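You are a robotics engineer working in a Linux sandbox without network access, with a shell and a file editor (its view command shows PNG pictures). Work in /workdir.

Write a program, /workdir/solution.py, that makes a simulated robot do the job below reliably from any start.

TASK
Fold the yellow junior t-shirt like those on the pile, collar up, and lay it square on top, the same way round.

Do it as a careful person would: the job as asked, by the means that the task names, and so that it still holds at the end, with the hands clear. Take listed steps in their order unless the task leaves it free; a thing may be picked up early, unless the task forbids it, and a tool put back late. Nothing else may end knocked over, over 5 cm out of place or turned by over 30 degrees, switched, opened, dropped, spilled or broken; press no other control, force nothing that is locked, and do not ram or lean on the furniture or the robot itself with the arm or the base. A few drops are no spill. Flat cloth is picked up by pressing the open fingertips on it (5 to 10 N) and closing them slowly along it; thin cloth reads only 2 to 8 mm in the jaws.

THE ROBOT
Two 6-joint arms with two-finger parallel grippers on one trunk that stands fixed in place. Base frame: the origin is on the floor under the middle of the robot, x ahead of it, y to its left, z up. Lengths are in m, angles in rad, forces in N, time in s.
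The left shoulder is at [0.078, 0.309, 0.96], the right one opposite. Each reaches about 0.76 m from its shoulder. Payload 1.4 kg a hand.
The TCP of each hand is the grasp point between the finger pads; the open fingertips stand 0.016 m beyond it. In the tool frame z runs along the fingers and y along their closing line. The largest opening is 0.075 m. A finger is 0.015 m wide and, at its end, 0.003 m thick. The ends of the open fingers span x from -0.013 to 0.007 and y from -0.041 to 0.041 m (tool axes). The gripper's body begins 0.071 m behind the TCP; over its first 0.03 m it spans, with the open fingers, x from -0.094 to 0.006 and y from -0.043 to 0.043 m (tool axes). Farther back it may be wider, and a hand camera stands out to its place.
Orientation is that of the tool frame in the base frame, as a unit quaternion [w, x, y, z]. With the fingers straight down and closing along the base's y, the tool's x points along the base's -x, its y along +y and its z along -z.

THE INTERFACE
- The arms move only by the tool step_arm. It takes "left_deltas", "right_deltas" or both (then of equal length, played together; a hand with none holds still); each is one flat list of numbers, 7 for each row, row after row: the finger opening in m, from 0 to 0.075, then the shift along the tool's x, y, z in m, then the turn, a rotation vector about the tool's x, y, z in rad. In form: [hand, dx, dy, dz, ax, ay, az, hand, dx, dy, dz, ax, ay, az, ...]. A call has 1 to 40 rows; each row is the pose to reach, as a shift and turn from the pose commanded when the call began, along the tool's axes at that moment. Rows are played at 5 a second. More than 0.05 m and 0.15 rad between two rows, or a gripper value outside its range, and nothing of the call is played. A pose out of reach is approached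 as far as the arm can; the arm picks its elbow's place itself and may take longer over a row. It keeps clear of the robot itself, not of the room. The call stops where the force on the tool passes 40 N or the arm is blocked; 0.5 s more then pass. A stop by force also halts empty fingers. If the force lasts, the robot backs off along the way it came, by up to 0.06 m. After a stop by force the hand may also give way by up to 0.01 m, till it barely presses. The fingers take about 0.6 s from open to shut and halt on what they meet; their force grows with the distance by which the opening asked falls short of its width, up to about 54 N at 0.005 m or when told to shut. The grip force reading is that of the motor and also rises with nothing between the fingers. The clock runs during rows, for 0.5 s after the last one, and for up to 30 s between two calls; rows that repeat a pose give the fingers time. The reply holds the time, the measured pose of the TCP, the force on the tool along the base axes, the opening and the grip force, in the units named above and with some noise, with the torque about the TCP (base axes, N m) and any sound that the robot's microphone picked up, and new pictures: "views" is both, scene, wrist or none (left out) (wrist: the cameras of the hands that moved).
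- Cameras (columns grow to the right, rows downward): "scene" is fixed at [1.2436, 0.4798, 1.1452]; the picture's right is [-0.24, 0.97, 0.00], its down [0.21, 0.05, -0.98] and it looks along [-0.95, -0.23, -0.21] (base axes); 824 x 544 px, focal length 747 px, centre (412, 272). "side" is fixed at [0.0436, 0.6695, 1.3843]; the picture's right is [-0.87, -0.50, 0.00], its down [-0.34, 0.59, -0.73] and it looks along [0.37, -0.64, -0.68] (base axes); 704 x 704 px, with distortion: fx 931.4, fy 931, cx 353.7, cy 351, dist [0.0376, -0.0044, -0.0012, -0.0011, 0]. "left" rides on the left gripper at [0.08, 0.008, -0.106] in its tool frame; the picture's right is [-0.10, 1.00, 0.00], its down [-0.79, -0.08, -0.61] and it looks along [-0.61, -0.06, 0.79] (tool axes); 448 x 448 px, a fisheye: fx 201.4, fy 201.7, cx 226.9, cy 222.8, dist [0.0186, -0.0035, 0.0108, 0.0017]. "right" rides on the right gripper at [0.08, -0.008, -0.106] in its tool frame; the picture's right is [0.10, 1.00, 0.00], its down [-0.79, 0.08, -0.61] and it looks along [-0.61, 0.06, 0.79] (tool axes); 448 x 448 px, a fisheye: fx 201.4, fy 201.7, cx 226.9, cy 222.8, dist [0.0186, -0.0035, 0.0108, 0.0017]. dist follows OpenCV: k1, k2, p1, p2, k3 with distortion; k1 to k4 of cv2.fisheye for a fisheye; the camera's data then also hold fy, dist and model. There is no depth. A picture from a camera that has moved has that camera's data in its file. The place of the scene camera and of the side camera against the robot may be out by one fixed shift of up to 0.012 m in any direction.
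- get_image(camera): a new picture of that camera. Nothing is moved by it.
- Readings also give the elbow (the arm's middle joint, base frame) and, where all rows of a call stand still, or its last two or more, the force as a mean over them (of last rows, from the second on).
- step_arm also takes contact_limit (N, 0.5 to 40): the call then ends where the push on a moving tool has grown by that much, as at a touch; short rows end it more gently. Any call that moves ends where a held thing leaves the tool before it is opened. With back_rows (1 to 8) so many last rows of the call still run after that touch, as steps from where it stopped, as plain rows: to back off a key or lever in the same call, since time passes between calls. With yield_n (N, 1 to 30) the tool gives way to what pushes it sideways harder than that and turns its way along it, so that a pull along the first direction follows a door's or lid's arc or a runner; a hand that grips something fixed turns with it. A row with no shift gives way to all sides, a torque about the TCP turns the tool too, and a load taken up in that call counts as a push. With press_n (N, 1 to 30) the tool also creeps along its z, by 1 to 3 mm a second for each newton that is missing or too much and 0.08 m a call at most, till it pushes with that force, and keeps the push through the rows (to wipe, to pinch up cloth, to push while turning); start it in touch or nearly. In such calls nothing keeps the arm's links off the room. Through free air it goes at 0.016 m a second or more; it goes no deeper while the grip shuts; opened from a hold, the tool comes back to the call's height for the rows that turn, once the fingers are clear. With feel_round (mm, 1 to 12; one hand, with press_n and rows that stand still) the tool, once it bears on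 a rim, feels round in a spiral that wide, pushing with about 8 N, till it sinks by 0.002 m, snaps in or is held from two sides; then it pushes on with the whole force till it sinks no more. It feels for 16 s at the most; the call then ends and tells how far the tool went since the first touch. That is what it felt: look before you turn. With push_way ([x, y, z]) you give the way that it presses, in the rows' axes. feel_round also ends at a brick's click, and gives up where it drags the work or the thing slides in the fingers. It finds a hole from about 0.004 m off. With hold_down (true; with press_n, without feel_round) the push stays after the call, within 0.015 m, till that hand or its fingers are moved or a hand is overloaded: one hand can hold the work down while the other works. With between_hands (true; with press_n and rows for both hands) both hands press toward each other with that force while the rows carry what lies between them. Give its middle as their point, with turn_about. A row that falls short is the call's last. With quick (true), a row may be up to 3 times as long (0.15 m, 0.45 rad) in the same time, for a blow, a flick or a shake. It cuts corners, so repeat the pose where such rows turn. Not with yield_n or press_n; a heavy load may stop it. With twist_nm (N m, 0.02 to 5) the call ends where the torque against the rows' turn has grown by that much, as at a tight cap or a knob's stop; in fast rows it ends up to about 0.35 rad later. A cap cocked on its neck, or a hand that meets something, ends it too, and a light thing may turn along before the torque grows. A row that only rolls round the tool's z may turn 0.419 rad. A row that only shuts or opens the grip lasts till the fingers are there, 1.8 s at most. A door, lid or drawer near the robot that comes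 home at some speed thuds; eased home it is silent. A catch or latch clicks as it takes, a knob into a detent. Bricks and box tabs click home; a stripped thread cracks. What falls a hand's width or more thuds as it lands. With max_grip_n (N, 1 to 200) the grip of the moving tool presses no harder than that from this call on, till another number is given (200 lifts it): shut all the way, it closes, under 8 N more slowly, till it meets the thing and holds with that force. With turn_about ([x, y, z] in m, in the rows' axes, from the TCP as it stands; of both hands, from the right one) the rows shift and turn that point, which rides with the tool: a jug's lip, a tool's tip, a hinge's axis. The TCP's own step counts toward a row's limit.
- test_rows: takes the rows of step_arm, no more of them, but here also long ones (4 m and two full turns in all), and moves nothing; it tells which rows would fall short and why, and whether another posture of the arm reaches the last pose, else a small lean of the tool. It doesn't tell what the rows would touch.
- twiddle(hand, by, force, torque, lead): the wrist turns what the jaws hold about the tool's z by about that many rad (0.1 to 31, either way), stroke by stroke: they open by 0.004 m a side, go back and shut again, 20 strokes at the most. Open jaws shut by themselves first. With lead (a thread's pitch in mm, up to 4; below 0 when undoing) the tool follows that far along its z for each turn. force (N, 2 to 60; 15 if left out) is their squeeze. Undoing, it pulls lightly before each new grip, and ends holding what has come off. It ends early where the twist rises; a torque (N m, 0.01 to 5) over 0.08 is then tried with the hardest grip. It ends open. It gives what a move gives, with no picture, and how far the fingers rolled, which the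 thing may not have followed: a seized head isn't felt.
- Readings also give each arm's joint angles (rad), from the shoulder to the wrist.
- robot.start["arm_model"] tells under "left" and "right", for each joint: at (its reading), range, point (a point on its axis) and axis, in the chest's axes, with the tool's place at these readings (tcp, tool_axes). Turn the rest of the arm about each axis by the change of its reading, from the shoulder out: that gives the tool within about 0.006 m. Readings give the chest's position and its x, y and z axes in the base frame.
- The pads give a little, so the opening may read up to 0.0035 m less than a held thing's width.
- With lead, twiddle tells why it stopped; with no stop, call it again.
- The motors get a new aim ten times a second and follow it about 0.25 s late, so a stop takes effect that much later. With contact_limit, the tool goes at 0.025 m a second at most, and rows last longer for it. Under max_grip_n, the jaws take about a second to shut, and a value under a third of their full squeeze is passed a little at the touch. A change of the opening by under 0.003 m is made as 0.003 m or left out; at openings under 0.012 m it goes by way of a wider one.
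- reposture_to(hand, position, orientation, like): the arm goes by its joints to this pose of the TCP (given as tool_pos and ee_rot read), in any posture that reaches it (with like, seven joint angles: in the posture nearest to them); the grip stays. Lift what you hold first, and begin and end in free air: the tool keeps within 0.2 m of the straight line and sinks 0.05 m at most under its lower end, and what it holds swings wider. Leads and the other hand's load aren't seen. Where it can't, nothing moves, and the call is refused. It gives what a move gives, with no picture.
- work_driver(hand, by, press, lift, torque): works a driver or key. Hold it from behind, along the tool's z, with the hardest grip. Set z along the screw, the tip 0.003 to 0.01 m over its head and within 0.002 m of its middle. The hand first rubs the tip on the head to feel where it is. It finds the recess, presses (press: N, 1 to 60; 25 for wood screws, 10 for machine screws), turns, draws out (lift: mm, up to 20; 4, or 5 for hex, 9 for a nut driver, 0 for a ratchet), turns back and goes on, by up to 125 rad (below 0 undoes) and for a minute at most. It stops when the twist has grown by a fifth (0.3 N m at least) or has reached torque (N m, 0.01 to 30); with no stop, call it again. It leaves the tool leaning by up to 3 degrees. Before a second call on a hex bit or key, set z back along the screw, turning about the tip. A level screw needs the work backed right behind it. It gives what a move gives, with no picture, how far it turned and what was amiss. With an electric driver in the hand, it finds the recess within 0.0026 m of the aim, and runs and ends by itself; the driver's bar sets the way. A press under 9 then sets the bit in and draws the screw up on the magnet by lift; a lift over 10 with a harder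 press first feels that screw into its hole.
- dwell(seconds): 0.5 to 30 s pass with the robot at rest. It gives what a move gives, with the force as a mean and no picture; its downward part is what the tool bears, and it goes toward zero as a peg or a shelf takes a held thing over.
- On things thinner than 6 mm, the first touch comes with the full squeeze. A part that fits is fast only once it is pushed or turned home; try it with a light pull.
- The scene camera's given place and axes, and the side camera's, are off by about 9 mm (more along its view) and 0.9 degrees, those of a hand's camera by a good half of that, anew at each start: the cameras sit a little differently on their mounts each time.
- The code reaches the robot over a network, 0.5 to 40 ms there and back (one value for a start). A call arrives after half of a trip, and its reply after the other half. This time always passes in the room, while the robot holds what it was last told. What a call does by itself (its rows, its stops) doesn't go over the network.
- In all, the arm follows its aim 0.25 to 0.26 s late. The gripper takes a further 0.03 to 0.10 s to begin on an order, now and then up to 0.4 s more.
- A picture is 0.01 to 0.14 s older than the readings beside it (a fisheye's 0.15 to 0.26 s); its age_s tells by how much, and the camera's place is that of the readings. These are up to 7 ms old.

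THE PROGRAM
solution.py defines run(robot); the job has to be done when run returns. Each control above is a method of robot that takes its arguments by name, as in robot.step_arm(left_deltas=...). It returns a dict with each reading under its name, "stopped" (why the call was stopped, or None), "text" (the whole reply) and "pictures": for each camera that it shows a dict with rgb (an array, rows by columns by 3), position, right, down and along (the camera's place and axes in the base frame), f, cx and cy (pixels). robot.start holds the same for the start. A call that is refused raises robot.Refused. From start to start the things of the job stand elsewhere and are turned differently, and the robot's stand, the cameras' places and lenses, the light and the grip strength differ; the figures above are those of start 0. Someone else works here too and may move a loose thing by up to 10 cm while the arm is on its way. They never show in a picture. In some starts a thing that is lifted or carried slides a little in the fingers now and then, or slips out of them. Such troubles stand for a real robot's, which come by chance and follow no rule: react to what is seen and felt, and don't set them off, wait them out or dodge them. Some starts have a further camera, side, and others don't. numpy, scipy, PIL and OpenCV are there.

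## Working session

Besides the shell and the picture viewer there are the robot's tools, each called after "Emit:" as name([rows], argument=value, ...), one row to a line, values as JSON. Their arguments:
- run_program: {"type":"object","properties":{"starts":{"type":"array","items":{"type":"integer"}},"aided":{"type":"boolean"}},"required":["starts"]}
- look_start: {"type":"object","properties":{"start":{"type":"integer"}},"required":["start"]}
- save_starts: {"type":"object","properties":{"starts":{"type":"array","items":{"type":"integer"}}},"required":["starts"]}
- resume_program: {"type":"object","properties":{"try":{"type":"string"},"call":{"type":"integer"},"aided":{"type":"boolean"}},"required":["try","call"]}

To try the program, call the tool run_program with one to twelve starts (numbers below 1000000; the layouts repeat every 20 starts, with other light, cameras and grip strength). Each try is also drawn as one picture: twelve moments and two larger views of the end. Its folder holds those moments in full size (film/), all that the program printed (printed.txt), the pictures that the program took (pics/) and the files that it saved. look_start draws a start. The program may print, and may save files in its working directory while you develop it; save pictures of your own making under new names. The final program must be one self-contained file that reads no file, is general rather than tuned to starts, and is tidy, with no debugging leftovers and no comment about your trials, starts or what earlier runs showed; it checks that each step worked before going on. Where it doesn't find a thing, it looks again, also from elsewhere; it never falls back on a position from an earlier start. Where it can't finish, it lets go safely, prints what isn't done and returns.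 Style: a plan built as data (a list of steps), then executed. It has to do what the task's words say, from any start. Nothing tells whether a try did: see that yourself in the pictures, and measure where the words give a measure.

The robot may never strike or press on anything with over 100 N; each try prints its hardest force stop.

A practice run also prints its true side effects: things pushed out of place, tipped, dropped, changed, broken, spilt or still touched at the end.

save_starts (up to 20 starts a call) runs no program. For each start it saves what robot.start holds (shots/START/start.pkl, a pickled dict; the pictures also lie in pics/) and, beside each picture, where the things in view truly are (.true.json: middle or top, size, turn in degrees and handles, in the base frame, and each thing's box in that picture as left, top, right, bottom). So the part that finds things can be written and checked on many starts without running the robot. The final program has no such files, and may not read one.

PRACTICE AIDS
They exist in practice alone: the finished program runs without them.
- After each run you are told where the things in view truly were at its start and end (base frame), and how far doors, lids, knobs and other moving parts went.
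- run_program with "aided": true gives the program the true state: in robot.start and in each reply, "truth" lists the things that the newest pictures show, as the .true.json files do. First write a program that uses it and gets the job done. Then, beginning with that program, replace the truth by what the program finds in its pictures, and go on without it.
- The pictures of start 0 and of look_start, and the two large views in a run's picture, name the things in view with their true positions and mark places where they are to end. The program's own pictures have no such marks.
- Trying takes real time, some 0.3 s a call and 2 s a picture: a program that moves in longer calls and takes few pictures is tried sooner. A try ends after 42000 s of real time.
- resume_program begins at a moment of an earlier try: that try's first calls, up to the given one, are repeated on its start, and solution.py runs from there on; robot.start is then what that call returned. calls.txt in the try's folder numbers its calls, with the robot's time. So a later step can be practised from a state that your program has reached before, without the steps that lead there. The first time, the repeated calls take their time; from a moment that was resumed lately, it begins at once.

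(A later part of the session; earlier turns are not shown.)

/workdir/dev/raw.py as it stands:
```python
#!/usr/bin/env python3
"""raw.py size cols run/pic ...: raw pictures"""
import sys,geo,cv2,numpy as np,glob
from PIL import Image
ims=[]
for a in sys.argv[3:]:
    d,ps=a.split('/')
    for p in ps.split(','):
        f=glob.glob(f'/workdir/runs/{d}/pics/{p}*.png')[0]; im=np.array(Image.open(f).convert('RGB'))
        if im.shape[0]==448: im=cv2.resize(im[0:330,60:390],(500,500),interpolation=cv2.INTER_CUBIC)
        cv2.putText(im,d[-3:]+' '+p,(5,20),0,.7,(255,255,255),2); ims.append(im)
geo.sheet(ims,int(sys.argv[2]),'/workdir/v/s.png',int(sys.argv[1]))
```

```bash
cd /workdir; sed -n 1,420p solution.py
```

```text
"""Fold the loose t-shirt like those on the pile and lay it square on top."""
import re
from collections import namedtuple
from contextlib import suppress

import cv2
import numpy as np
from numpy import radians as rad
from scipy import ndimage
from scipy.optimize import least_squares, minimize
from scipy.spatial import ConvexHull
from scipy.spatial.transform import Rotation

HANDS = ("left", "right")
TABLE = 0.738  # height of the table top
TRAVEL = 0.90  # fingertips at this height clear all that lies on the table
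PILE_TOP = 0.802
HALF = np.array([0.1145, 0.0945])  # half the pile's length and width
FOLD_LINE = 0.098  # from the shirt's middle to where its side is folded under
PRINT_LEVEL = 0.793  # height of the print on the pile
# The middles of the print's flag and green from the middle of a folded shirt: toward the collar, to the left.
FLAG, GREEN = np.array([0.003, -0.007, 0.0]), np.array([-0.056, 0.0015, 0.0])
UP = np.array([0.0, 0.0, 1.0])

Pose = namedtuple("Pose", "tip frame")
Place = namedtuple("Place", "middle heading")  # on the table; a shirt's heading points to its collar


class Setback(Exception):
    """A step did not work and has to be done again."""


class Crumpled(Setback):
    """The shirt has to be opened out anew."""


def other(hand):
    return HANDS[hand == "left"]


def unit(angle):
    return np.stack([np.cos(angle), np.sin(angle), np.zeros_like(angle, float)], -1)


def at(point, z):
    return np.array([point[0], point[1], z])


def bearing(vector):
    return np.arctan2(vector[..., 1], vector[..., 0])


def wrap(angle):
    return (angle + np.pi) % (2 * np.pi) - np.pi


def length(vector):
    return np.linalg.norm(vector, axis=-1)


def combinations(*values):
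    """Every combination of the values, as one flat array for each."""
    return [grid.ravel() for grid in np.meshgrid(*values, indexing="ij")]


def select(record, index):
    return type(record)(*(field[index] for field in record))


def turn(axis, angle):
    """Rotation matrices about the base axis 0, 1 or 2."""
    angle = np.asarray(angle, float)
    i, j = (axis + 1) % 3, (axis + 2) % 3
    matrix = np.zeros(angle.shape + (3, 3))
    matrix[..., axis, axis] = 1
    matrix[..., i, i] = matrix[..., j, j] = np.cos(angle)
    matrix[..., j, i] = np.sin(angle)
    matrix[..., i, j] = -np.sin(angle)
    return matrix


def spin(vector):
    """Rotation matrices from rotation vectors."""
    vector = np.asarray(vector, float)
    return Rotation.from_rotvec(vector.reshape(-1, 3)).as_matrix().reshape(vector.shape + (3,))


def rotvec(first, second):
    """The turn from one frame to another, in the axes of the first."""
    return Rotation.from_matrix(np.swapaxes(first, -1, -2) @ second).as_rotvec()


def downward(yaw, tilt=0.0, toward=None):
    """Fingers down, the camera looking along yaw; then the tips swung by tilt toward a heading."""
    toward = yaw if toward is None else toward
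    return turn(2, toward) @ turn(1, -tilt) @ turn(2, yaw - toward) @ np.diag([-1.0, 1.0, -1.0])


def abreast(middle, ahead, width, lean=0.0, tilt=0.0):
    """Both hands side by side, cameras outward, the tips leaning together and tilted ahead."""
    swing = spin(-tilt * unit(ahead + np.pi / 2))
    return {hand: Pose(middle + side * width / 2 * unit(ahead + np.pi / 2),
                       swing @ downward(ahead - side * np.pi / 2, lean))
            for hand, side, lean in zip(HANDS, (1, -1), np.broadcast_to(lean, 2))}


# ---------------------------------------------------------------- the arms

class Arm:
    """Kinematics of one arm. Joints: heading, shoulder, elbow, wrist pitch, wrist yaw, roll."""

    UPPER, FORE, BEND, WRIST, SHOULDER = 0.264, 0.2522, 0.24, 0.0739, 0.02
    TIP = np.array([-0.003, 0.0, 0.016])  # fingertip from the TCP, tool axes
    HAND = np.array([0.0437, 0.0, 0.1665]) + TIP  # fingertip from the wrist
    LOW = np.array([-2.5, -1.5, 0.0, -1.536, -1.536, -2.059])
    HIGH = np.array([2.5, 2.059, 3.054, 1.536, 1.536, 2.059])
    STIFFNESS = np.array([46.0, 70.0, 65.0, 20.0, 10.0, 4.0])
    # How far friction keeps each joint behind its aim, at least and for the weight it bears; how far it sags.
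    FRICTION, FRICTION_BY_WEIGHT, SAG = np.array([[4.8, 2, 9, 8.5, 8, 8], [0, 9.5, 0, 0, 0, 0], [0, 2, 2, 1, 0, 0]]) / 1000
    # Outermost points of the hand from the fingertip: camera, rail ends, motor.
    CORNERS = np.array([[0.086, 0, -0.138], [-0.037, 0.065, -0.116], [-0.037, -0.065, -0.116],
                        [-0.087, 0, -0.116]])
    # The arm as balls: link, centre in the link's axes, radius.
    BALLS = np.array([
        (0, 0, 0, .12, .04), (0, 0, 0, .2, .046), (0, 0, 0, .273, .062),
        (1, -.035, 0, .06, .062), (1, -.032, 0, .121, .04), (1, 0, 0, .186, .036),
        (2, 0, 0, .013, .048), (2, 0, 0, .083, .036), (2, -.069, 0, .076, .034),
        (3, -.047, 0, -.14, .034), (3, -.05, .03, -.095, .028), (3, -.05, -.03, -.095, .028),
        (3, -.085, 0, -.095, .02), (3, .085, 0, -.13, .018), (3, -.02, 0, -.05, .022),
        (3, 0, 0, -.01, .01)])
    # Errors found by calibration: joint zeros, sag under weight, camera turn, camera shift, base shift.
    USUAL = np.r_[np.zeros(6), rad([0, 0.25, -1.3, 0.6, 0.5, 0]), np.zeros(9)]
    SPREAD = np.r_[[0.04] * 6, rad([0.01, 0.1, 0.4, 0.3, 0.5, 0.3]), [0.007] * 3, [0.004] * 3, [0.01] * 3]

    def __init__(self, hand):
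        self.nominal_base = np.array([0.06, 0.3 if hand == "left" else -0.3, 0.96])
        self.errors = self.USUAL.copy()
        self.parked = self.solve(self.base * [1, 1.4, 1] + [0.3, 0, 0], downward(0))[0]

    @property
    def base(self):
        return self.nominal_base + self.errors[18:]

    def links(self, q):
        """Origin and frame of upper arm, forearm, wrist and hand (the last at the fingertip)."""
        heading = turn(2, q[..., 0])
        upper = heading @ turn(1, q[..., 1])
        fore = upper @ turn(1, q[..., 2] - self.BEND)
        wrist = upper @ turn(1, q[..., 2] + q[..., 3])
        tool = wrist @ turn(0, -q[..., 4]) @ turn(2, q[..., 5])
        shoulder = self.base + self.SHOULDER * heading[..., 0]
        elbow = shoulder + self.UPPER * upper[..., 2]
        hinge = elbow + self.FORE * fore[..., 2]
        tip = hinge + self.WRIST * wrist[..., 2] + tool @ self.HAND
        return [Pose(shoulder, upper), Pose(elbow, fore), Pose(hinge, wrist), Pose(tip, tool)]

    def pose(self, q):
        return self.links(q)[3]

    def solve(self, tip, frame):
        """Joints for a pose, and the arm's length that is left to spare."""
        wrist = tip - frame @ self.HAND - self.base
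        heading = np.arctan2(wrist[..., 1], wrist[..., 0])
        local = turn(2, -heading) @ frame
        pitch = np.arctan2(local[..., 0, 2], local[..., 2, 2]) % (2 * np.pi)
        local = turn(1, -pitch) @ local
        yaw = np.arcsin(np.clip(local[..., 1, 2], -1, 1))
        roll = np.arctan2(-local[..., 0, 1], local[..., 0, 0])
        out = np.hypot(wrist[..., 0], wrist[..., 1]) - self.SHOULDER - self.WRIST * np.sin(pitch)
        up = wrist[..., 2] - self.WRIST * np.cos(pitch)
        span = np.hypot(out, up)
        bend = np.arccos(np.clip((span ** 2 - self.UPPER ** 2 - self.FORE ** 2)
                                 / (2 * self.UPPER * self.FORE), -1, 1))
        shoulder = np.arctan2(out, up) - np.arctan2(self.FORE * np.sin(bend),
                                                    self.UPPER + self.FORE * np.cos(bend))
        elbow = bend + self.BEND
        q = np.stack([heading, shoulder, elbow, pitch - shoulder - elbow, yaw, roll], -1)
        return q, self.UPPER + self.FORE - span

    def freedom(self, q, spare, tip, frame):
        """How far a posture is from joint limits, full stretch and the robot's own beam."""
        read = q - self.errors[:6]
        limits = (np.minimum(read - self.LOW, self.HIGH - read) * [1, 1, 1, 1, 1, 2]).min(-1)
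        points = tip[..., None, :] + np.vstack([self.CORNERS, np.zeros(3)]) @ np.swapaxes(frame, -1, -2)
        beam = np.maximum(points[..., 0] - 0.185, abs(points[..., 1]) - 0.53).min(-1)
        wrist = (tip - frame @ self.HAND - [0.205, np.inf, 0.89]).max(-1)
        return np.minimum(limits, 8 * np.minimum(spare, np.minimum(beam, wrist)))

    def postures(self, tip, frame):
        """Joints, frames and freedom for poses, the roll being given up where it runs out."""
        roll = self.solve(tip, frame)[0][..., 5] - self.errors[5]
        frame = frame @ turn(2, np.clip(roll, -2, 2) - roll)
        q, spare = self.solve(tip, frame)
        return q, frame, self.freedom(q, spare, np.broadcast_to(tip, q.shape[:-1] + (3,)), frame)

    def balls(self, q):
        """The balls' centres where the robot itself takes them to be."""
        links = self.links(q - self.errors[:6])
        return np.stack([links[int(b[0])].tip + links[int(b[0])].frame @ b[1:4] for b in self.BALLS], -2) - self.errors[18:]

    def axes(self, q):
        """A point on each joint's axis, and its direction."""
        upper, fore, wrist, hand = self.links(q)
        centre = wrist.tip + self.WRIST * wrist.frame[..., 2]
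        across = upper.frame[..., 1]
        return (np.stack([self.base + 0 * centre, upper.tip, fore.tip, wrist.tip, centre, centre], -2),
                np.stack([UP + 0 * centre, across, across, across, -wrist.frame[..., 0],
                          hand.frame[..., 2]], -2))

    def torques(self, q, point, force):
        points, directions = self.axes(q)
        return (np.cross(point[..., None, :] - points, force) * directions).sum(-1)

    def weight(self, q):
        """The torque of the arm's weight in each joint, as a share of its usual size."""
        points = self.axes(q)[0]
        hand = points[..., 4, :] + self.pose(q).frame @ [0.005, 0, 0.05]
        masses = [(points[..., 1:3, :].mean(-2), 1.4, 2), (points[..., 2:4, :].mean(-2), 1.0, 3),
                  (points[..., 4, :], 0.8, 4), (hand, 0.7, 6)]
        total = sum(self.torques(q, centre, -9.8 * mass * UP) * (np.arange(6) < borne_by)
                    for centre, mass, borne_by in masses)
        return total / [1, 8, 5, 1, 0.5, 0.5]

    def misreading(self, q):
        """True joint angles less those that the motors read."""
        return self.errors[:6] + self.errors[6:12] * self.weight(q)

    def as_read(self, q):
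        return q - self.misreading(q - self.misreading(q))

    def pressing(self, q, force):
        """The aim under which the soft arm stays at q and pushes with that force."""
        return q + self.torques(q, self.pose(q).tip, force[..., None, :]) / self.STIFFNESS

    def trailing(self, path):
        """By how much the joints stay short of their aim along a path, from its second posture on."""
        senses = np.tanh(np.diff(path, axis=0) / (0.3 * length(np.diff(self.pose(path).tip, axis=0))[:, None] + 1e-6))
        return np.vstack([np.zeros(6), (self.FRICTION + self.FRICTION_BY_WEIGHT * self.weight(path[1:])) * senses - self.SAG])


def gap(left, right):
    """Clearance between two arms given as balls."""
    radii = Arm.BALLS[:, 4]
    distance = np.linalg.norm(left[..., :, None, :] - right[..., None, :, :], axis=-1)
    return (distance - radii[:, None] - radii).min((-1, -2))


class Motion:
    """Moves the arms. Poses are true ones; what the motors are told is corrected for their errors."""

    LEANS = rad(np.array([(out, side) for out in np.arange(-40, 105, 4) for side in np.arange(-32, 33, 8)]))
    GAP = 0.028  # kept between the arms
    CLEAR = 0.003  # kept between a pushing fingertip and the table
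    ASTRAY = 0.07  # a free hand that ends farther than this from its aim has not followed it

    def __init__(self, robot):
        self.robot = robot
        self.reply = robot.start
        self.arms = {hand: Arm(hand) for hand in HANDS}
        self.aim = {hand: self.reading(hand) for hand in HANDS}
        self.jaws = {hand: min(0.075, self.opening(hand)) for hand in HANDS}

    def reading(self, hand):
        w, x, y, z = self.reply[hand + "_ee_rot"]
        frame = Rotation.from_quat([x, y, z, w]).as_matrix()
        arm = self.arms[hand]
        return arm.solve(self.reply[hand + "_tool_pos"] + frame @ Arm.TIP + arm.errors[18:], frame)[0]

    def opening(self, hand):
        return self.reply[hand + "_opening"]

    def aimed(self, hand):
        return self.aim[hand] + self.arms[hand].misreading(self.aim[hand])

    def reached(self, hand):
        q = self.reading(hand)
        return q + self.arms[hand].misreading(q)

    def pose(self, hand):
        return self.arms[hand].pose(self.aimed(hand))

    def tip(self, hand):
        return self.arms[hand].pose(self.reached(hand)).tip

    def lag(self, hand):
        return self.tip(hand) - self.pose(hand).tip

    def height(self, hand):
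        return self.tip(hand)[2]

    def play(self, rows, jaws=None, views="none", tries=3, **options):
        """Send rows of joint angles; jaws is one opening, or one for each row."""
        count = len(next(iter(rows.values())))
        deltas, ends = {}, {}
        for hand, q in rows.items():
            arm = self.arms[hand]
            aims = np.clip(arm.as_read(np.asarray(q)[:40]), Arm.LOW + 0.01, Arm.HIGH - 0.01)
            openings = np.broadcast_to(self.jaws[hand] if jaws is None else jaws, count)[:40]
            start, poses = arm.pose(self.aim[hand]), arm.pose(aims)
            shift = (poses.tip - start.tip - (poses.frame - start.frame) @ Arm.TIP) @ start.frame
            deltas[hand + "_deltas"] = np.column_stack([openings, shift, rotvec(start.frame, poses.frame)]).ravel().tolist()
            ends[hand] = aims[-1], float(openings[-1])
        self.reply = self.robot.step_arm(views=views if count <= 40 else "none", **deltas, **options)
        stopped, short = self.reply["stopped"], re.search(r"out of reach.*?row (\d+)", self.reply["text"])
        for hand, (aim, opening) in ends.items():
            self.aim[hand], self.jaws[hand] = aim, opening
        if stopped or short:
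            for hand in rows:
                self.aim_anew(hand)
            if stopped or not (short and tries):
                raise Setback(f"a move ended early ({stopped or 'the hand fell short'})")
        if short or count > 40:
            first, lead = (min(int(short[1]), count - 1), 3) if short else (40, 1)
            rest = {hand: [*np.linspace(self.aimed(hand), q[first], lead + 1)[1:], *q[first + 1:]] for hand, q in rows.items()}
            if np.ndim(jaws):
                jaws = [jaws[first]] * lead + list(jaws[first + 1:])
            self.play(rest, jaws, views, tries - bool(short), **options)

    def aim_anew(self, hand):
        """Take up the aim from where the hand is, and tell the robot so."""
        self.aim[hand] = self.reading(hand)
        position, orientation, like = (np.asarray(self.reply[f"{hand}_{name}"]).tolist()
                                       for name in ("tool_pos", "ee_rot", "joint angles"))
        with suppress(self.robot.Refused):
            self.reply = self.robot.reposture_to(hand=hand, position=position, orientation=orientation, like=like)

    def follow(self, paths, speed, hold=0, **options):
        """Play closely spaced joint paths at a steady pace."""
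        pace = 1e-6
        for hand, q in paths.items():
            tip, frame = self.arms[hand].pose(q)
            shifts = np.linalg.norm(np.diff(tip - frame @ Arm.TIP, axis=0), axis=1)
            turns = np.linalg.norm(rotvec(frame[:-1], frame[1:]), axis=1)
            pace = np.maximum(pace, np.maximum(shifts / (speed / 5), turns / 0.13))
        clock = np.r_[0, np.cumsum(pace)]
        count = int(np.ceil(clock[-1]))
        times = np.arange(1, count + hold + 1) / count * clock[-1]
        self.play({hand: np.column_stack([np.interp(times, clock, joint) for joint in q.T])
                   for hand, q in paths.items()}, **options)

    def options(self, hand, pose, level, before=None, line=np.zeros(3)):
        """Postures that lean away from a pose, with the cost of each; turning a line that the hand holds costs extra."""
        arm = self.arms[hand]
        heading = bearing(pose.tip - arm.base)
        leans = self.LEANS @ [unit(heading - np.pi / 2), unit(heading)]
        q, frame, freedom = arm.postures(pose.tip, spin(leans) @ pose.frame)
        if level:  # the leans lie too far apart to put both fingertips on one level
            slant = np.arctan(frame[:, 2, 1] / frame[:, 2, 2])
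            q, frame, freedom = arm.postures(pose.tip, frame @ turn(0, -np.clip(slant, -0.08, 0.08)))
        lowest = pose.tip[2] + (frame[:, 2] @ Arm.CORNERS.T).min(-1)
        fault = 40 * np.maximum(0, 0.1 - freedom) + 150 * np.maximum(0, TABLE + 0.025 - lowest)
        cost = self.LEANS ** 2 @ [1, 1.5] + level * frame[:, 2, 1] ** 2 + length(frame @ (line @ pose.frame) - line) ** 2 + fault
        if before is not None:
            cost = cost + 0.3 * ((q - before) ** 2).sum(-1)
        return q, cost

    def parking(self):
        """The one posture of each hand that is out of the way."""
        return {hand: (arm.parked[None], np.zeros(1)) for hand, arm in self.arms.items()}

    def pick(self, options):
        """The cheapest of the hands' postures that keep the arms apart, and their cost."""
        best = []
        for hand in HANDS:
            q, cost = options.get(hand, (self.aimed(hand)[None], np.zeros(1)))
            order = np.argsort(cost)[:60]
            best.append((q[order], cost[order]))
        for count in (1, 12, 60):
            left, right = (self.arms[hand].balls(q[:count]) for hand, (q, _) in zip(HANDS, best))
            tight = np.maximum(0, self.GAP - gap(left[:, None], right[None]))
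            if not tight.all():
                break
        total = best[0][1][:count, None] + best[1][1][None, :count] + 150 * tight
        picks = np.unravel_index(total.argmin(), total.shape)
        return {hand: q[i] for hand, (q, _), i in zip(HANDS, best, picks) if hand in options}, total.min()

    def choose(self, poses, level=0.0, before=None, straight=False):
        """Joints as near to the poses as reach and room allow, and their cost; straight spares the line between the hands."""
        line = 1.5 * unit(bearing(poses["left"].tip - poses["right"].tip)) if straight else np.zeros(3)
        return self.pick({hand: self.options(hand, pose, level, before and before[hand], line)
                          for hand, pose in poses.items()})

    def carry(self, waypoints, speed=0.15, exact=False, **options):
        """Move the fingertips along straight lines through waypoints, each a pose for each hand."""
        last = {hand: self.pose(hand) for hand in waypoints[0]}
        chosen = [{hand: self.aimed(hand) for hand in last}]
        for goal in waypoints:
            shifts = {hand: goal[hand].tip - last[hand].tip for hand in last}
            turns = {hand: rotvec(last[hand].frame, goal[hand].frame) for hand in last}
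            count = int(max(length(shifts[hand]) / 0.03 + length(turns[hand]) / 0.25 for hand in last)) + 1
            for share in np.arange(1, count + 1) / count:
                poses = {hand: Pose(tip + share * shifts[hand], frame @ spin(share * turns[hand]))
                         for hand, (tip, frame) in last.items()}
                chosen.append(self.choose(poses, before=chosen[-1], straight=exact)[0])
            last = goal
        paths = {hand: np.array([q[hand] for q in chosen]) for hand in last}
        self.follow({hand: q + exact * self.arms[hand].trailing(q) for hand, q in paths.items()}, speed, **options)

    def sweep(self, hand, poses, forces, speed, steer=0.0):
        """Move a fingertip exactly from pose to pose, making up for friction, for the forces it exerts,
        and for that share of its drift."""
        arm, start, before, drift = self.arms[hand], self.reached(hand), np.zeros(3), np.zeros(3)
        for tip, frame, force in zip(*poses, forces):
            end = arm.solve(tip - drift, frame)[0]
            q = arm.solve(np.linspace(arm.pose(start).tip, tip - drift, 9), arm.pose(np.linspace(start, end, 9)).frame)[0]
            aims = arm.pressing(q, np.linspace(before, force, 9)) + arm.trailing(q)
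            self.follow({hand: np.vstack([self.aimed(hand), aims[1:]])}, speed)
            start, before, drift = end, force, np.clip(drift + steer * (self.tip(hand) - tip), -0.012, 0.012)

    def sink(self, hand):
        """Lower a hand in small steps till it stands on the table; gives the height read there."""
        for step in range(7):
            before, (tip, frame) = self.height(hand), self.pose(hand)
            self.play({hand: [self.arms[hand].solve(tip - 0.006 * UP, frame)[0]]})
            if step and before - self.height(hand) < 0.003 and before < TABLE + 0.02:
                break
        return self.height(hand)

    def push(self, hand, poses, forces):
        """Feel for the table, then go through these poses and forces, just clear of it."""
```

```bash
cd /workdir; rm -f v/s.png; cd dev; python3 raw.py 480 4 130_start604/227_l,227_r,243_l,243_r 130_start607/234_l,234_r,250_l,250_r 130_start609/196_l,196_r,211_l,211_r
```

```text
(no output)
```

View /workdir/v/s.png

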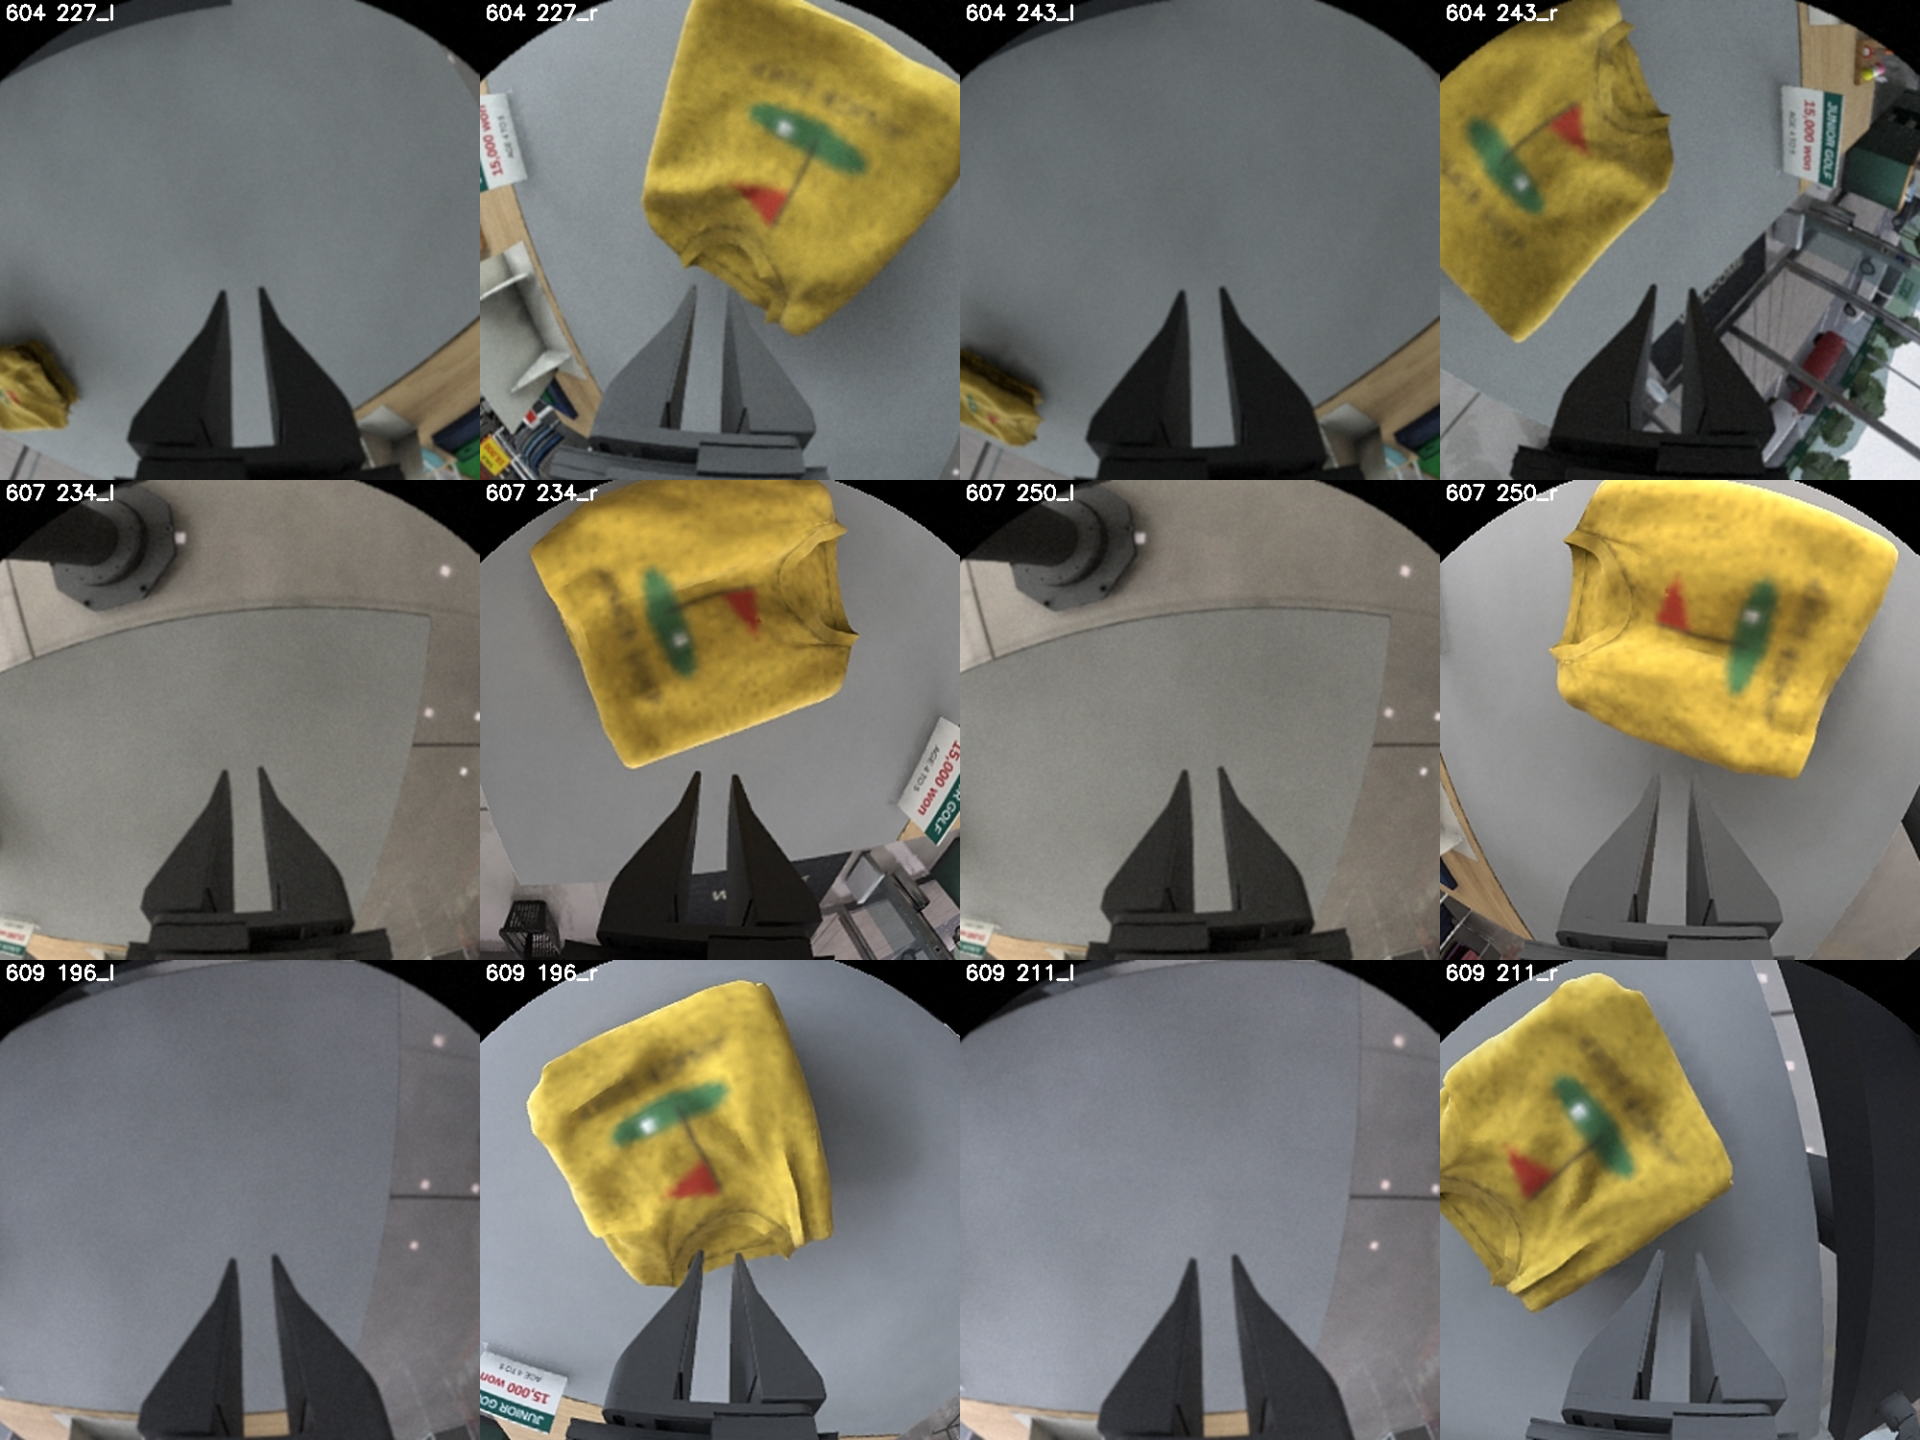

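```bash
cd /workdir; cat src/g_job.py src/h_plan.py
```

```text
# ---------------------------------------------------------------- the job

# Where the right hand looks round at first (the left mirrors it): fingertip, yaw, tilt, way of the tilt.
SURVEY = [((0.42, -0.14, 0.97), 0, 0, 0), ((0.50, -0.26, 0.98), 95, 15, 0), ((0.56, -0.24, 1.08), 15, 50, 15),
          ((0.60, -0.20, 0.95), -60, 35, 10), ((0.33, -0.20, 0.93), 50, 20, 100), ((0.42, -0.36, 0.97), -105, 0, 0),
          ((0.42, -0.42, 0.99), -15, 20, -105)]


# How cloth is pinched (lean of the fingers, their opening) and drawn taut (step in width, pull on the hands).
Hold = namedtuple("Hold", "lean jaws stride tension")
SLEEVES, HEM, SIDES = Hold(36, 0.05, 0.05, 0.028), Hold(10, 0.035, 0.03, 0.02), Hold(10, 0.032, 0.02, 0.018)
ANY_CLOTH, TWO_LAYERS, FOUR_LAYERS = 0.0009, 0.003, 0.005  # the least that the shut jaws read
ONE_EDGE = 0.0055  # and the most
STEEP, REACH = 0.62, 0.68  # how far from an arm's base its fingers still point steeply down, and still pinch cloth
PRESS = 8.0  # the fingertips' force when they drag the pile
HEAP = 0.05  # a shirt that covers less area than this lies in a heap


def grips(left, right, hold):
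    """The hands' poses to pinch the cloth at two spots."""
    return abreast(at((left + right) / 2, TABLE), bearing(left - right) - np.pi / 2, length(left - right), rad(hold.lean))


class Job:
    log = hook = staticmethod(lambda *a: None)  # DEV

    def __init__(self, robot):
        self.motion = Motion(robot)
        self.arms = self.motion.arms
        self.lenses = {hand: Lens(robot.start["pictures"][hand], self.arms[hand].pose(self.motion.reading(hand)))
                       for hand in HANDS}
        self.calibration = Calibration(self.arms)
        self.table = self.shirt = None  # outlines
        self.middle, self.heading = None, 0.0  # where the loose shirt lies
        self.cuff_way = None  # on which side its cuff was seen, till the shirt is laid anew
        self.pile = self.home = None  # where the pile is, and where it belongs
        self.half_site = self.pile_site = None  # where the shirt is folded in half, and where it is laid on the pile
        self.waiting_site = None  # where the pile stands till then, if it is in the way
        self.way_back = None  # plans the pushes that take the pile home
        self.top_print = None  # once the shirt is on the pile: the pile's place as seen from the shirt's
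        self.failures = 0  # how often the present step has failed

    # ---- looking

    def photograph(self, joints, hands=None):
        """Go to these joints and take a picture with each of the hands."""
        self.motion.jaws.update(dict.fromkeys(joints, Lens.JAWS))
        self.motion.glide(joints, hold=2, views="wrist")
        readings = {hand: self.motion.reading(hand) for hand in HANDS}
        views = [View(hand, self.lenses[hand], self.motion.reply["pictures"][hand]["rgb"], readings, self.arms)
                 for hand in hands or joints]
        self.calibration.place(views)
        for view in views:
            self.calibration.add(view)
        return views

    def look(self, points, spots):
        """Look at points from above a spot for each hand; a hand with none keeps out of the way."""
        options = {hand: self.lenses[hand].vantages(self.arms[hand], points, spot) for hand, spot in spots.items()}
        return self.photograph(self.motion.pick({**self.motion.parking(), **options})[0], spots)

    def nearer_hand(self, point):
        return min(HANDS, key=lambda hand: length(point - self.arms[hand].base))

    def tie(self, sights, z):
        for part in (1, 2):
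            self.calibration.tie([sight.view for sight in sights], [sight[part] for sight in sights], z)
        self.calibration.fit()

    def look_everywhere(self):
        views = []
        for tip, yaw, tilt, toward in SURVEY:
            poses = {hand: Pose(np.array(tip) * [1, side, 1] + 0.03 * self.failures * UP,
                                downward(rad(side * yaw + 10 * self.failures), rad(tilt), rad(side * toward)))
                     for hand, side in zip(HANDS, (-1, 1))}
            views += self.photograph(self.motion.choose(poses)[0])
        self.calibration.fit()
        return views

    def survey(self):
        """Look all round: find the arms' errors, the pile, the table and the loose shirt."""
        views = self.look_everywhere()
        sights = agreeing(prints(views, PRINT_LEVEL, (0.4, 0), 1.0), PRINT_LEVEL)
        if not sights:
            raise Setback("the pile is not in sight")
        self.tie(sights, PRINT_LEVEL)
        self.pile = place_of(sights, PRINT_LEVEL)
        self.table = find_table(views, self.pile.middle)
        self.shirt = Shape(views, Plot(self.pile.middle, 0.7, 0.004), self.table, self.pile)
        self.middle = self.shirt.middle
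        self.find_pile(both=True)
        self.choose_sites()

    def choose_sites(self):
        self.way_back = Pusher(self.arms, self.table, self.pile, Pusher.LADEN)
        way_out = Pusher(self.arms, self.table, self.pile, Pusher.BARE, outward=True)
        self.half_site, self.pile_site = folding_sites(self.motion, self.table, way_out, self.way_back)
        self.waiting_site = waiting_site(self.motion, self.table, way_out, self.half_site, self.pile_site)
        self.log('   sites', self.half_site, self.pile_site, self.waiting_site)

    def look_round(self, reach):
        """Look at the loose shirt from four sides."""
        points = at(self.middle, TABLE) + np.vstack([reach * unit(np.arange(8) * np.pi / 4), np.zeros(3)])
        self.calibration.forget_shirts()
        views = []
        for way in rad([45, 135]):
            views += self.look(points, {"left": self.middle + 0.14 * unit(way), "right": self.middle - 0.14 * unit(way)})
        self.calibration.fit()
        return views

    def find_shirt(self, reach, z=None):
        """Find the loose shirt's outline; if its print shows on the level z, give the place that it tells."""
        views = self.look_round(reach)
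        sights = agreeing(prints(views, z, self.middle, 0.25), z) if z else []
        sights = [sight for sight in sights if length(at(sight.view.ground(sight.flag, z), 0) - self.pile.middle) > 0.12]
        if sights:
            self.tie(sights, z)
        try:
            self.shirt = Shape(views, Plot(self.middle, 0.4, 0.002), self.table, self.pile)
        except Setback:
            self.middle = Shape(self.look_everywhere(), Plot(self.middle, 0.8, 0.004), self.table, self.pile).middle
            raise
        self.middle = self.shirt.middle
        return self.shirt.squared(place_of(sights, z)) if sights else None

    # ---- the shirt

    def take(self, spots, jaws, least=ANY_CLOTH, most=np.inf):
        """Pinch the cloth at a spot for each hand; gives the poses taken."""
        spots, cost = self.motion.levelled(spots, Outline(pile_points(self.pile)))
        self.log('   take cost %.2f' % cost)
        if cost > 6:
            raise Setback("the hands cannot reach the shirt")
        self.motion.pinch(spots, jaws)
        self.log('   took', [self.motion.opening(hand) for hand in HANDS])
        openings = np.array([self.motion.opening(hand) for hand in spots])
        if np.any(openings < least) or np.any(openings > most):
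            self.hook('missed')
            self.motion.ease(spots)
            raise Setback("a hand got too little cloth or too much")
        return spots

    def carry(self, path, **options):
        """Move the cloth that the hands hold."""
        try:
            self.motion.carry(path, **options)
        except Setback as setback:
            raise Crumpled(setback) from setback
        if min(self.motion.opening(hand) for hand in path[0]) < ANY_CLOTH:
            raise Crumpled("the cloth slipped out of a hand")

    def drawn_near(self, left, right):
        """Two spots on the cloth; one that its own hand cannot reach, the other hand first draws nearer and outward."""
        spots = dict(zip(HANDS, (left, right)))
        for hand, (tip, frame) in grips(left, right, SLEEVES).items():
            base, helper = at(self.arms[hand].base, 0), other(hand)
            if length(spots[hand] - base) > REACH:
                outward = unit(bearing(spots[hand] - spots[helper]))
                spots[hand] = base + STEEP * unit(bearing(spots[hand] + 0.12 * outward - base))
                frame = self.take({helper: Pose(tip, frame)}, SLEEVES.jaws)[helper].frame
                self.carry([{helper: Pose(point, frame)} for point in (tip + 0.025 * UP, at(spots[hand], TABLE + 0.015))])
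                self.motion.let_go([helper])
                self.hook('drawn')
        return spots.values()

    def hang_and_lay(self, left, right, hold, laying, site):
        """Pinch the cloth at two spots, lift it, draw it taut by feel, and lay it down."""
        width = length(left - right)
        spots = self.take(grips(left, right, hold), hold.jaws, most=ONE_EDGE + 0.001 * self.failures)
        path = [{hand: Pose(tip + height * UP, frame) for hand, (tip, frame) in spots.items()} for height in (0.02, 0.14)]
        while width < 0.56:
            self.carry(path + waypoints(laying._replace(width=width), site)[:1])
            excess = self.motion.tension() - hold.tension
            self.log('   width %.3f tension %.3f' % (width, excess + hold.tension))
            if excess > -0.008:
                width -= np.clip(excess / 0.6, -0.02, 0.04)
                break
            path, width = [], width + hold.stride
        self.hook('hang')
        self.carry(waypoints(laying._replace(width=width), site))
        self.motion.let_go(HANDS)
        self.laid(laying, site)

    def laid(self, laying, site):
        self.middle, self.heading = site.middle + np.mean(laying.distances) * unit(site.heading), site.heading
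        self.cuff_way = None

    def open_site(self):
        return spreading_site(self.motion, self.table, [self.pile], BY_SLEEVES)[0]

    def ends_of_heap(self, inset):
        """A spot on the cuff that sticks out of the heap, even if a pinch has creased it, and one on the opposite end."""
        cuff = self.shirt.cuff()
        if self.cuff_way is None:
            self.cuff_way = bearing((cuff[0] if cuff else self.shirt.farthest(self.middle)) - self.middle)
        if cuff and abs(wrap(bearing(cuff[0] - self.middle) - self.cuff_way)) < 0.6:
            corner, inward = cuff[0], 0.03 * cuff[1] + 0.017 * cuff[2]
        else:
            corner, inward = self.shirt.outermost(self.cuff_way), -0.016 * unit(self.cuff_way)
        far = self.shirt.farthest(corner)
        return corner + inward, far + inset * unit(bearing(corner - far))

    def open_out(self):
        """Hang the shirt up by its sleeves, and lay it down with the hem toward the robot."""
        seen = self.find_shirt(0.12) if self.shirt.area < HEAP else self.find_shirt(0.2, TABLE + 0.008)
        self.hook('heap')
        inset = (0.011, 0.005, 0.017, 0.023)[self.failures]
        if self.shirt.covers(Place(self.middle, self.heading), -0.13, 0.13, 0.12) > 0.995 or (seen and self.shirt.area > HEAP):
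            ways = (seen.heading if seen else self.heading) + np.array([1.4, -1.4])
            spots = [self.shirt.outermost(way) - 2 * inset * unit(way) for way in ways]
        else:
            spots = self.ends_of_heap(inset)
        self.log('   spots', spots, self.cuff_way)
        self.hang_and_lay(*self.drawn_near(*sorted(spots, key=bearing, reverse=True)), SLEEVES, BY_SLEEVES, self.open_site())

    def spread(self):
        """Hang the shirt up by its hem, and lay it out flat with the collar away from the robot."""
        site, _ = spreading_site(self.motion, self.table, [self.pile, self.waiting_site or self.pile_site], BY_HEM)
        self.find_shirt(0.18)
        self.hook('hem')
        left, right = self.shirt.end(self.heading)
        if length(left - right) < 0.2:
            raise Crumpled("the hem does not lie open")
        across = (left - right) / length(left - right)
        inward, inset = np.cross(across, UP), 0.02 + 0.006 * self.failures
        self.hang_and_lay(left + inset * (inward - across), right + inset * (inward + across), HEM, BY_HEM, site)

    def find_print(self, reach, z):
        seen = self.find_shirt(reach, z)
        self.hook('print')
        if not seen:
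            raise Crumpled("the print does not show")
        return seen

    def fold_in_half(self):
        """Lift the shirt by the line across its middle, and lay it down with the collar half on top."""
        middle, heading = seen = self.find_print(0.2, TABLE + 0.005)
        line = crosswise(Place(middle - 0.124 * unit(heading), heading))
        edges = np.array(self.shirt.span(line, 0.02))
        self.log('   flat', seen, edges, self.shirt.covers(seen, -0.26, 0.055, 0.135), self.shirt.area)
        if self.shirt.covers(seen, -0.26, 0.055, 0.135) < 0.98 - 0.02 * self.failures or np.ptp(edges) > 0.37:
            raise Crumpled("the shirt does not lie flat")
        self.hang_and_lay(*(line.middle + edge * unit(line.heading) for edge in edges + [0.022, -0.022]),
                          SIDES, IN_HALF, clear_of(self.pile, IN_HALF, self.half_site))

    def draw_onto_table(self):
        """Where the fold had to be laid over the table's edge, press on the shirt and draw it on, collar first."""
        if not unborne(self.table, self.half_site):
            return
        for _ in range(3):
            middle, heading = seen = self.find_print(0.17, TABLE + 0.015)
            self.log('   unborne', seen, unborne(self.table, seen))
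            if unborne(self.table, seen) < 0.004:
                return
            spot = Pose(at(middle + 0.035 * unit(heading), TABLE), downward(heading))
            spots, _ = self.motion.levelled({"left": spot}, Outline(pile_points(self.pile)))
            self.motion.drag("left", spots["left"], unit(heading), unborne(self.table, seen) + DRAWN_ON, 5.0, jaws=0.074)
        raise Setback("the fold hangs over the table's edge")

    def fold_onto_pile(self):
        """Lift the shirt by one fold line, so that this side falls behind, and lay it on the pile over the other."""
        self.find_pile(both=True)
        seen = self.find_print(0.17, TABLE + 0.015)
        back, front = self.shirt.span(seen, 0.08)
        self.log('   half', seen, back, front, self.shirt.span(seen, 0.2), self.shirt.covers(seen, back + 0.012, 0.05, 0.135))
        if not 0.21 < np.ptp(self.shirt.span(seen, 0.2)) < 0.26 or self.shirt.covers(seen, back + 0.012, 0.05, 0.135) < 0.96:
            raise Crumpled("the shirt is not folded in half")
        left = unit(seen.heading + np.pi / 2)
        aside = np.mean(self.shirt.span(Place(seen.middle + (back + 0.03) * unit(seen.heading), bearing(left)), 0.008))
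        seen = seen._replace(middle=seen.middle + np.clip(0.7 * aside + 0.003, -0.008, 0.008) * left)  # both flaps alike
        edge = self.shirt.span(Place(seen.middle + FOLD_LINE * left, seen.heading), 0.02)[0]
        grip = edge + 0.085 - 0.004 * self.failures
        self.log('   edge %.3f aside %.3f' % (edge, aside))
        held = Place(seen.middle + grip * unit(seen.heading), seen.heading)
        goal = Place(self.pile.middle + (grip - (front + back) / 2) * unit(self.pile.heading), self.pile.heading)
        least = FOUR_LAYERS - 0.0004 * self.failures, TWO_LAYERS  # by the fold, the outer layers hold the inner ones
        fingers = self.take(side_grip(held), 0.074, least)["right"].frame[:, 2]
        path = way_onto_pile(self.motion, crosswise(goal), np.degrees(np.arcsin(fingers @ unit(seen.heading))))
        self.carry(waypoints(BY_SIDE, crosswise(held)) + path[:1])
        self.hook('hang')
        self.carry(path[1:], speed=0.11, exact=True)
        self.motion.let_go(HANDS, 0.025)
        self.middle, self.top_print = self.pile.middle, (np.zeros(3), 0.0)

    def inspect(self):
        """Look how the folded shirt lies on the pile; gives the spots where it stands up."""
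        z, views = PILE_TOP + 0.025, self.look_round(0.15)
        sights = agreeing(prints(views, z, self.middle, 0.1), z)
        self.hook('laid')
        if not sights:
            raise Setback("the print does not show")
        seen = place_of(sights, z)
        self.top_print = (self.pile.middle - seen.middle) @ turn(2, seen.heading), wrap(self.pile.heading - seen.heading)
        self.log('   top print', self.top_print)
        return bulges(views, self.pile)

    def pat_down(self):
        """Pat the folded shirt till it lies even."""
        for _ in range(2):
            spots = self.inspect()
            self.log('   bulges', [np.round((spot - self.pile.middle) @ turn(2, self.pile.heading) * 1000)[:2] for spot in spots])
            if not spots:
                return
            for spot in spots[:5]:
                self.motion.pat(at(spot, PILE_TOP + 0.004), Outline(pile_points(self.pile)))
        self.inspect()

    def free_hands(self):
        """Lay down what the hands still hold, let go and rise. One hand alone draws the cloth out across the robot's front."""
        shut = [hand for hand in HANDS if self.motion.jaws[hand] == 0]
        holding = [hand for hand in shut if self.motion.opening(hand) >= ANY_CLOTH]
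        if any(self.motion.height(hand) > TABLE + 0.11 for hand in holding):
            site, width = self.open_site(), length(self.motion.pose("left").tip - self.motion.pose("right").tip)
            self.motion.rise(HANDS)
            if len(holding) == 1:
                way, width = site.heading + (np.pi / 2 if "left" in holding else -np.pi / 2), 0
                site = Place(site.middle + 0.1 * unit(site.heading) - 0.08 * unit(way), way)
                self.motion.glide({other(holding[0]): self.arms[other(holding[0])].parked})
            path = waypoints(BY_SLEEVES._replace(width=width), site)
            self.motion.carry([{hand: poses[hand] for hand in holding} for poses in path])
            self.laid(BY_SLEEVES, site)
        if shut:
            self.motion.let_go(shut)
        self.motion.rise(HANDS)

    # ---- the pile

    def find_pile(self, both=False):
        """Look where the pile has got to, from further sides if need be."""
        z = PRINT_LEVEL if self.top_print is None else PILE_TOP + 0.02
        middle, hand = self.pile.middle, self.nearer_hand(self.pile.middle)
        points = rectangle(self.pile, -0.09, 0.04, 0.07) + z * UP
        self.calibration.forget_shirts()
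        for aside in ([0, 0, 0], [0.1, -0.08, 0], [-0.1, -0.08, 0], [0, 0.12, 0]):
            views = self.look(points, {hand: middle + aside})
            if both:
                views += self.look(points, {other(hand): middle + aside})
            sights = agreeing(prints(views, z, middle, 0.18), z)
            if sights:
                if len(sights) > 1 and self.top_print is None:
                    self.tie(sights, z)
                seen = place_of(sights, z)
                offset, swing = self.top_print or (np.zeros(3), 0)
                self.pile = Place(seen.middle + turn(2, seen.heading) @ offset, seen.heading + swing)
                return
        raise Setback("the pile is not in sight")

    def push_pile(self, pusher):
        """Push the pile, stroke by stroke, till no stroke takes it nearer to its goal."""
        for _ in range(20):
            best = pusher.next_stroke(self.pile)
            if not best:
                break
            stroke, hand, path = best
            pusher.failed.append(contact(self.pile, stroke)[0])
            self.motion.push(hand, *path)
            pusher.failed.pop()
            self.pile = pushed(self.pile, stroke)
            self.log('   stroke', hand, stroke, self.pile)
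            self.find_pile()
            self.hook('pushed')

    def check_pile(self, goal, tolerance):
        away, askew = misplacement(self.pile, goal)
        if away > tolerance or askew > rad(25):
            raise Setback("the pile is not where it should be")

    def drag_pile(self, goal):
        """Press on the pile as near to its middle as steep fingers reach, and draw it a little way toward a point."""
        hand, top = self.nearer_hand(self.pile.middle), Outline(pile_points(self.pile))
        outward, way = self.pile.middle - at(self.arms[hand].base, 0), unit(bearing(goal - self.pile.middle))
        point = at(self.pile.middle - max(0, 1 - STEEP / length(outward)) * outward, PILE_TOP)
        distances = np.arange(0.02, 0.07, 0.005)
        distances = distances[top.depth(point + np.outer(distances, way)) > 0.022]  # fingers that slip stay on the pile
        if len(distances):
            distance = min(distances[-1], length(goal - self.pile.middle))
            spots, _ = self.motion.levelled({hand: Pose(point, downward(bearing(outward)))}, top)
            self.log('    drag', hand, distance, np.degrees(np.arccos(-spots[hand].frame[2, 2])))
            self.motion.drag(hand, spots[hand], way, distance, PRESS)
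            self.pile = self.pile._replace(middle=self.pile.middle + distance * way)
            self.find_pile()
            self.hook('pushed')

    def slide_pile(self, waiting):
        """Take the pile to where it waits, or to where the shirt is laid on it, unless it is there."""
        self.find_pile()
        if self.home is None:
            self.home = self.pile
            if misplacement(self.way_back.goal, self.home)[0] > 0.015:
                self.choose_sites()
        site = waiting and self.waiting_site or self.pile_site
        away, askew = misplacement(self.pile, site)
        if away > 0.03 or askew > rad(15):
            self.find_shirt(0.2)
            berth = (0.03, 60) if self.shirt.area < HEAP else (0.01, 10)  # a brushed heap would hide its cuff
            pusher = Pusher(self.arms, self.table, site, Pusher.BARE, Obstacle(self.shirt.outline(), *berth))
            for reluctance in (Pusher.DRAGGING, 0.2):
                goal = pusher.drag_goal(self.pile, reluctance)
                for _ in range(6):
                    if length(goal - self.pile.middle) > 0.025:
                        self.drag_pile(goal)
                self.push_pile(pusher)
            self.check_pile(site, 0.045 + 0.015 * self.failures)

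    def room_to_spread(self):
        if self.waiting_site:
            self.slide_pile(waiting=True)

    def room_to_fold(self):
        self.slide_pile(waiting=True)

    def fetch_pile(self):
        self.slide_pile(waiting=False)

    def return_pile(self):
        if self.home:
            self.find_pile()
            self.push_pile(self.way_back if self.top_print else Pusher(self.arms, self.table, self.home, Pusher.BARE))
            self.check_pile(self.home, 0.04)
# ---------------------------------------------------------------- the plan

Step = namedtuple("Step", "name action tries")
PLAN = [
    Step("find the pile and the loose shirt", Job.survey, 3),
    Step("make room to spread the shirt", Job.room_to_spread, 3),
    Step("open the shirt out", Job.open_out, 4),
    Step("spread the shirt flat", Job.spread, 4),
    Step("make room to fold it", Job.room_to_fold, 3),
    Step("fold the shirt in half", Job.fold_in_half, 4),
    Step("have all of it on the table", Job.draw_onto_table, 2),
    Step("have the pile where both hands reach it", Job.fetch_pile, 3),
    Step("fold its sides under and lay it on the pile", Job.fold_onto_pile, 4),
    Step("pat the folded shirt even", Job.pat_down, 2),
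    Step("slide the pile back to its place", Job.return_pile, 3),
]
ANEW, TIDY_UP = 1, len(PLAN) - 1  # the steps to go on with when the shirt is crumpled, and when a step is given up


def run(robot):
    job = Job(robot)
    execute(job)  # DEV


def execute(job, number=0):  # DEV
    robot = job.motion.robot  # DEV
    failures, undone = dict.fromkeys(PLAN, 0), []
    number = 0
    while number < len(PLAN):
        step = PLAN[number]
        job.failures = failures[step]
        job.log('>>', step.action.__name__)
        try:
            step.action(job)
            number += 1
        except (Setback, robot.Refused) as setback:
            print(f"Could not {step.name}: {setback}")
            job.log('>> SETBACK', repr(setback))
            job.hook('setback')
            failures[step] += 1
            if failures[step] == step.tries:
                undone += PLAN[number:max(TIDY_UP, number + 1)]
                number = max(TIDY_UP, number + 1)
            elif isinstance(setback, Crumpled):
                number = ANEW
            try:
                job.free_hands()
            except (Setback, robot.Refused) as trouble:
                print(f"Could not lay the shirt down: {trouble}")
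    print("Not done: " + "; ".join(step.name for step in undone) if undone else "The shirt lies folded on the pile.")
```

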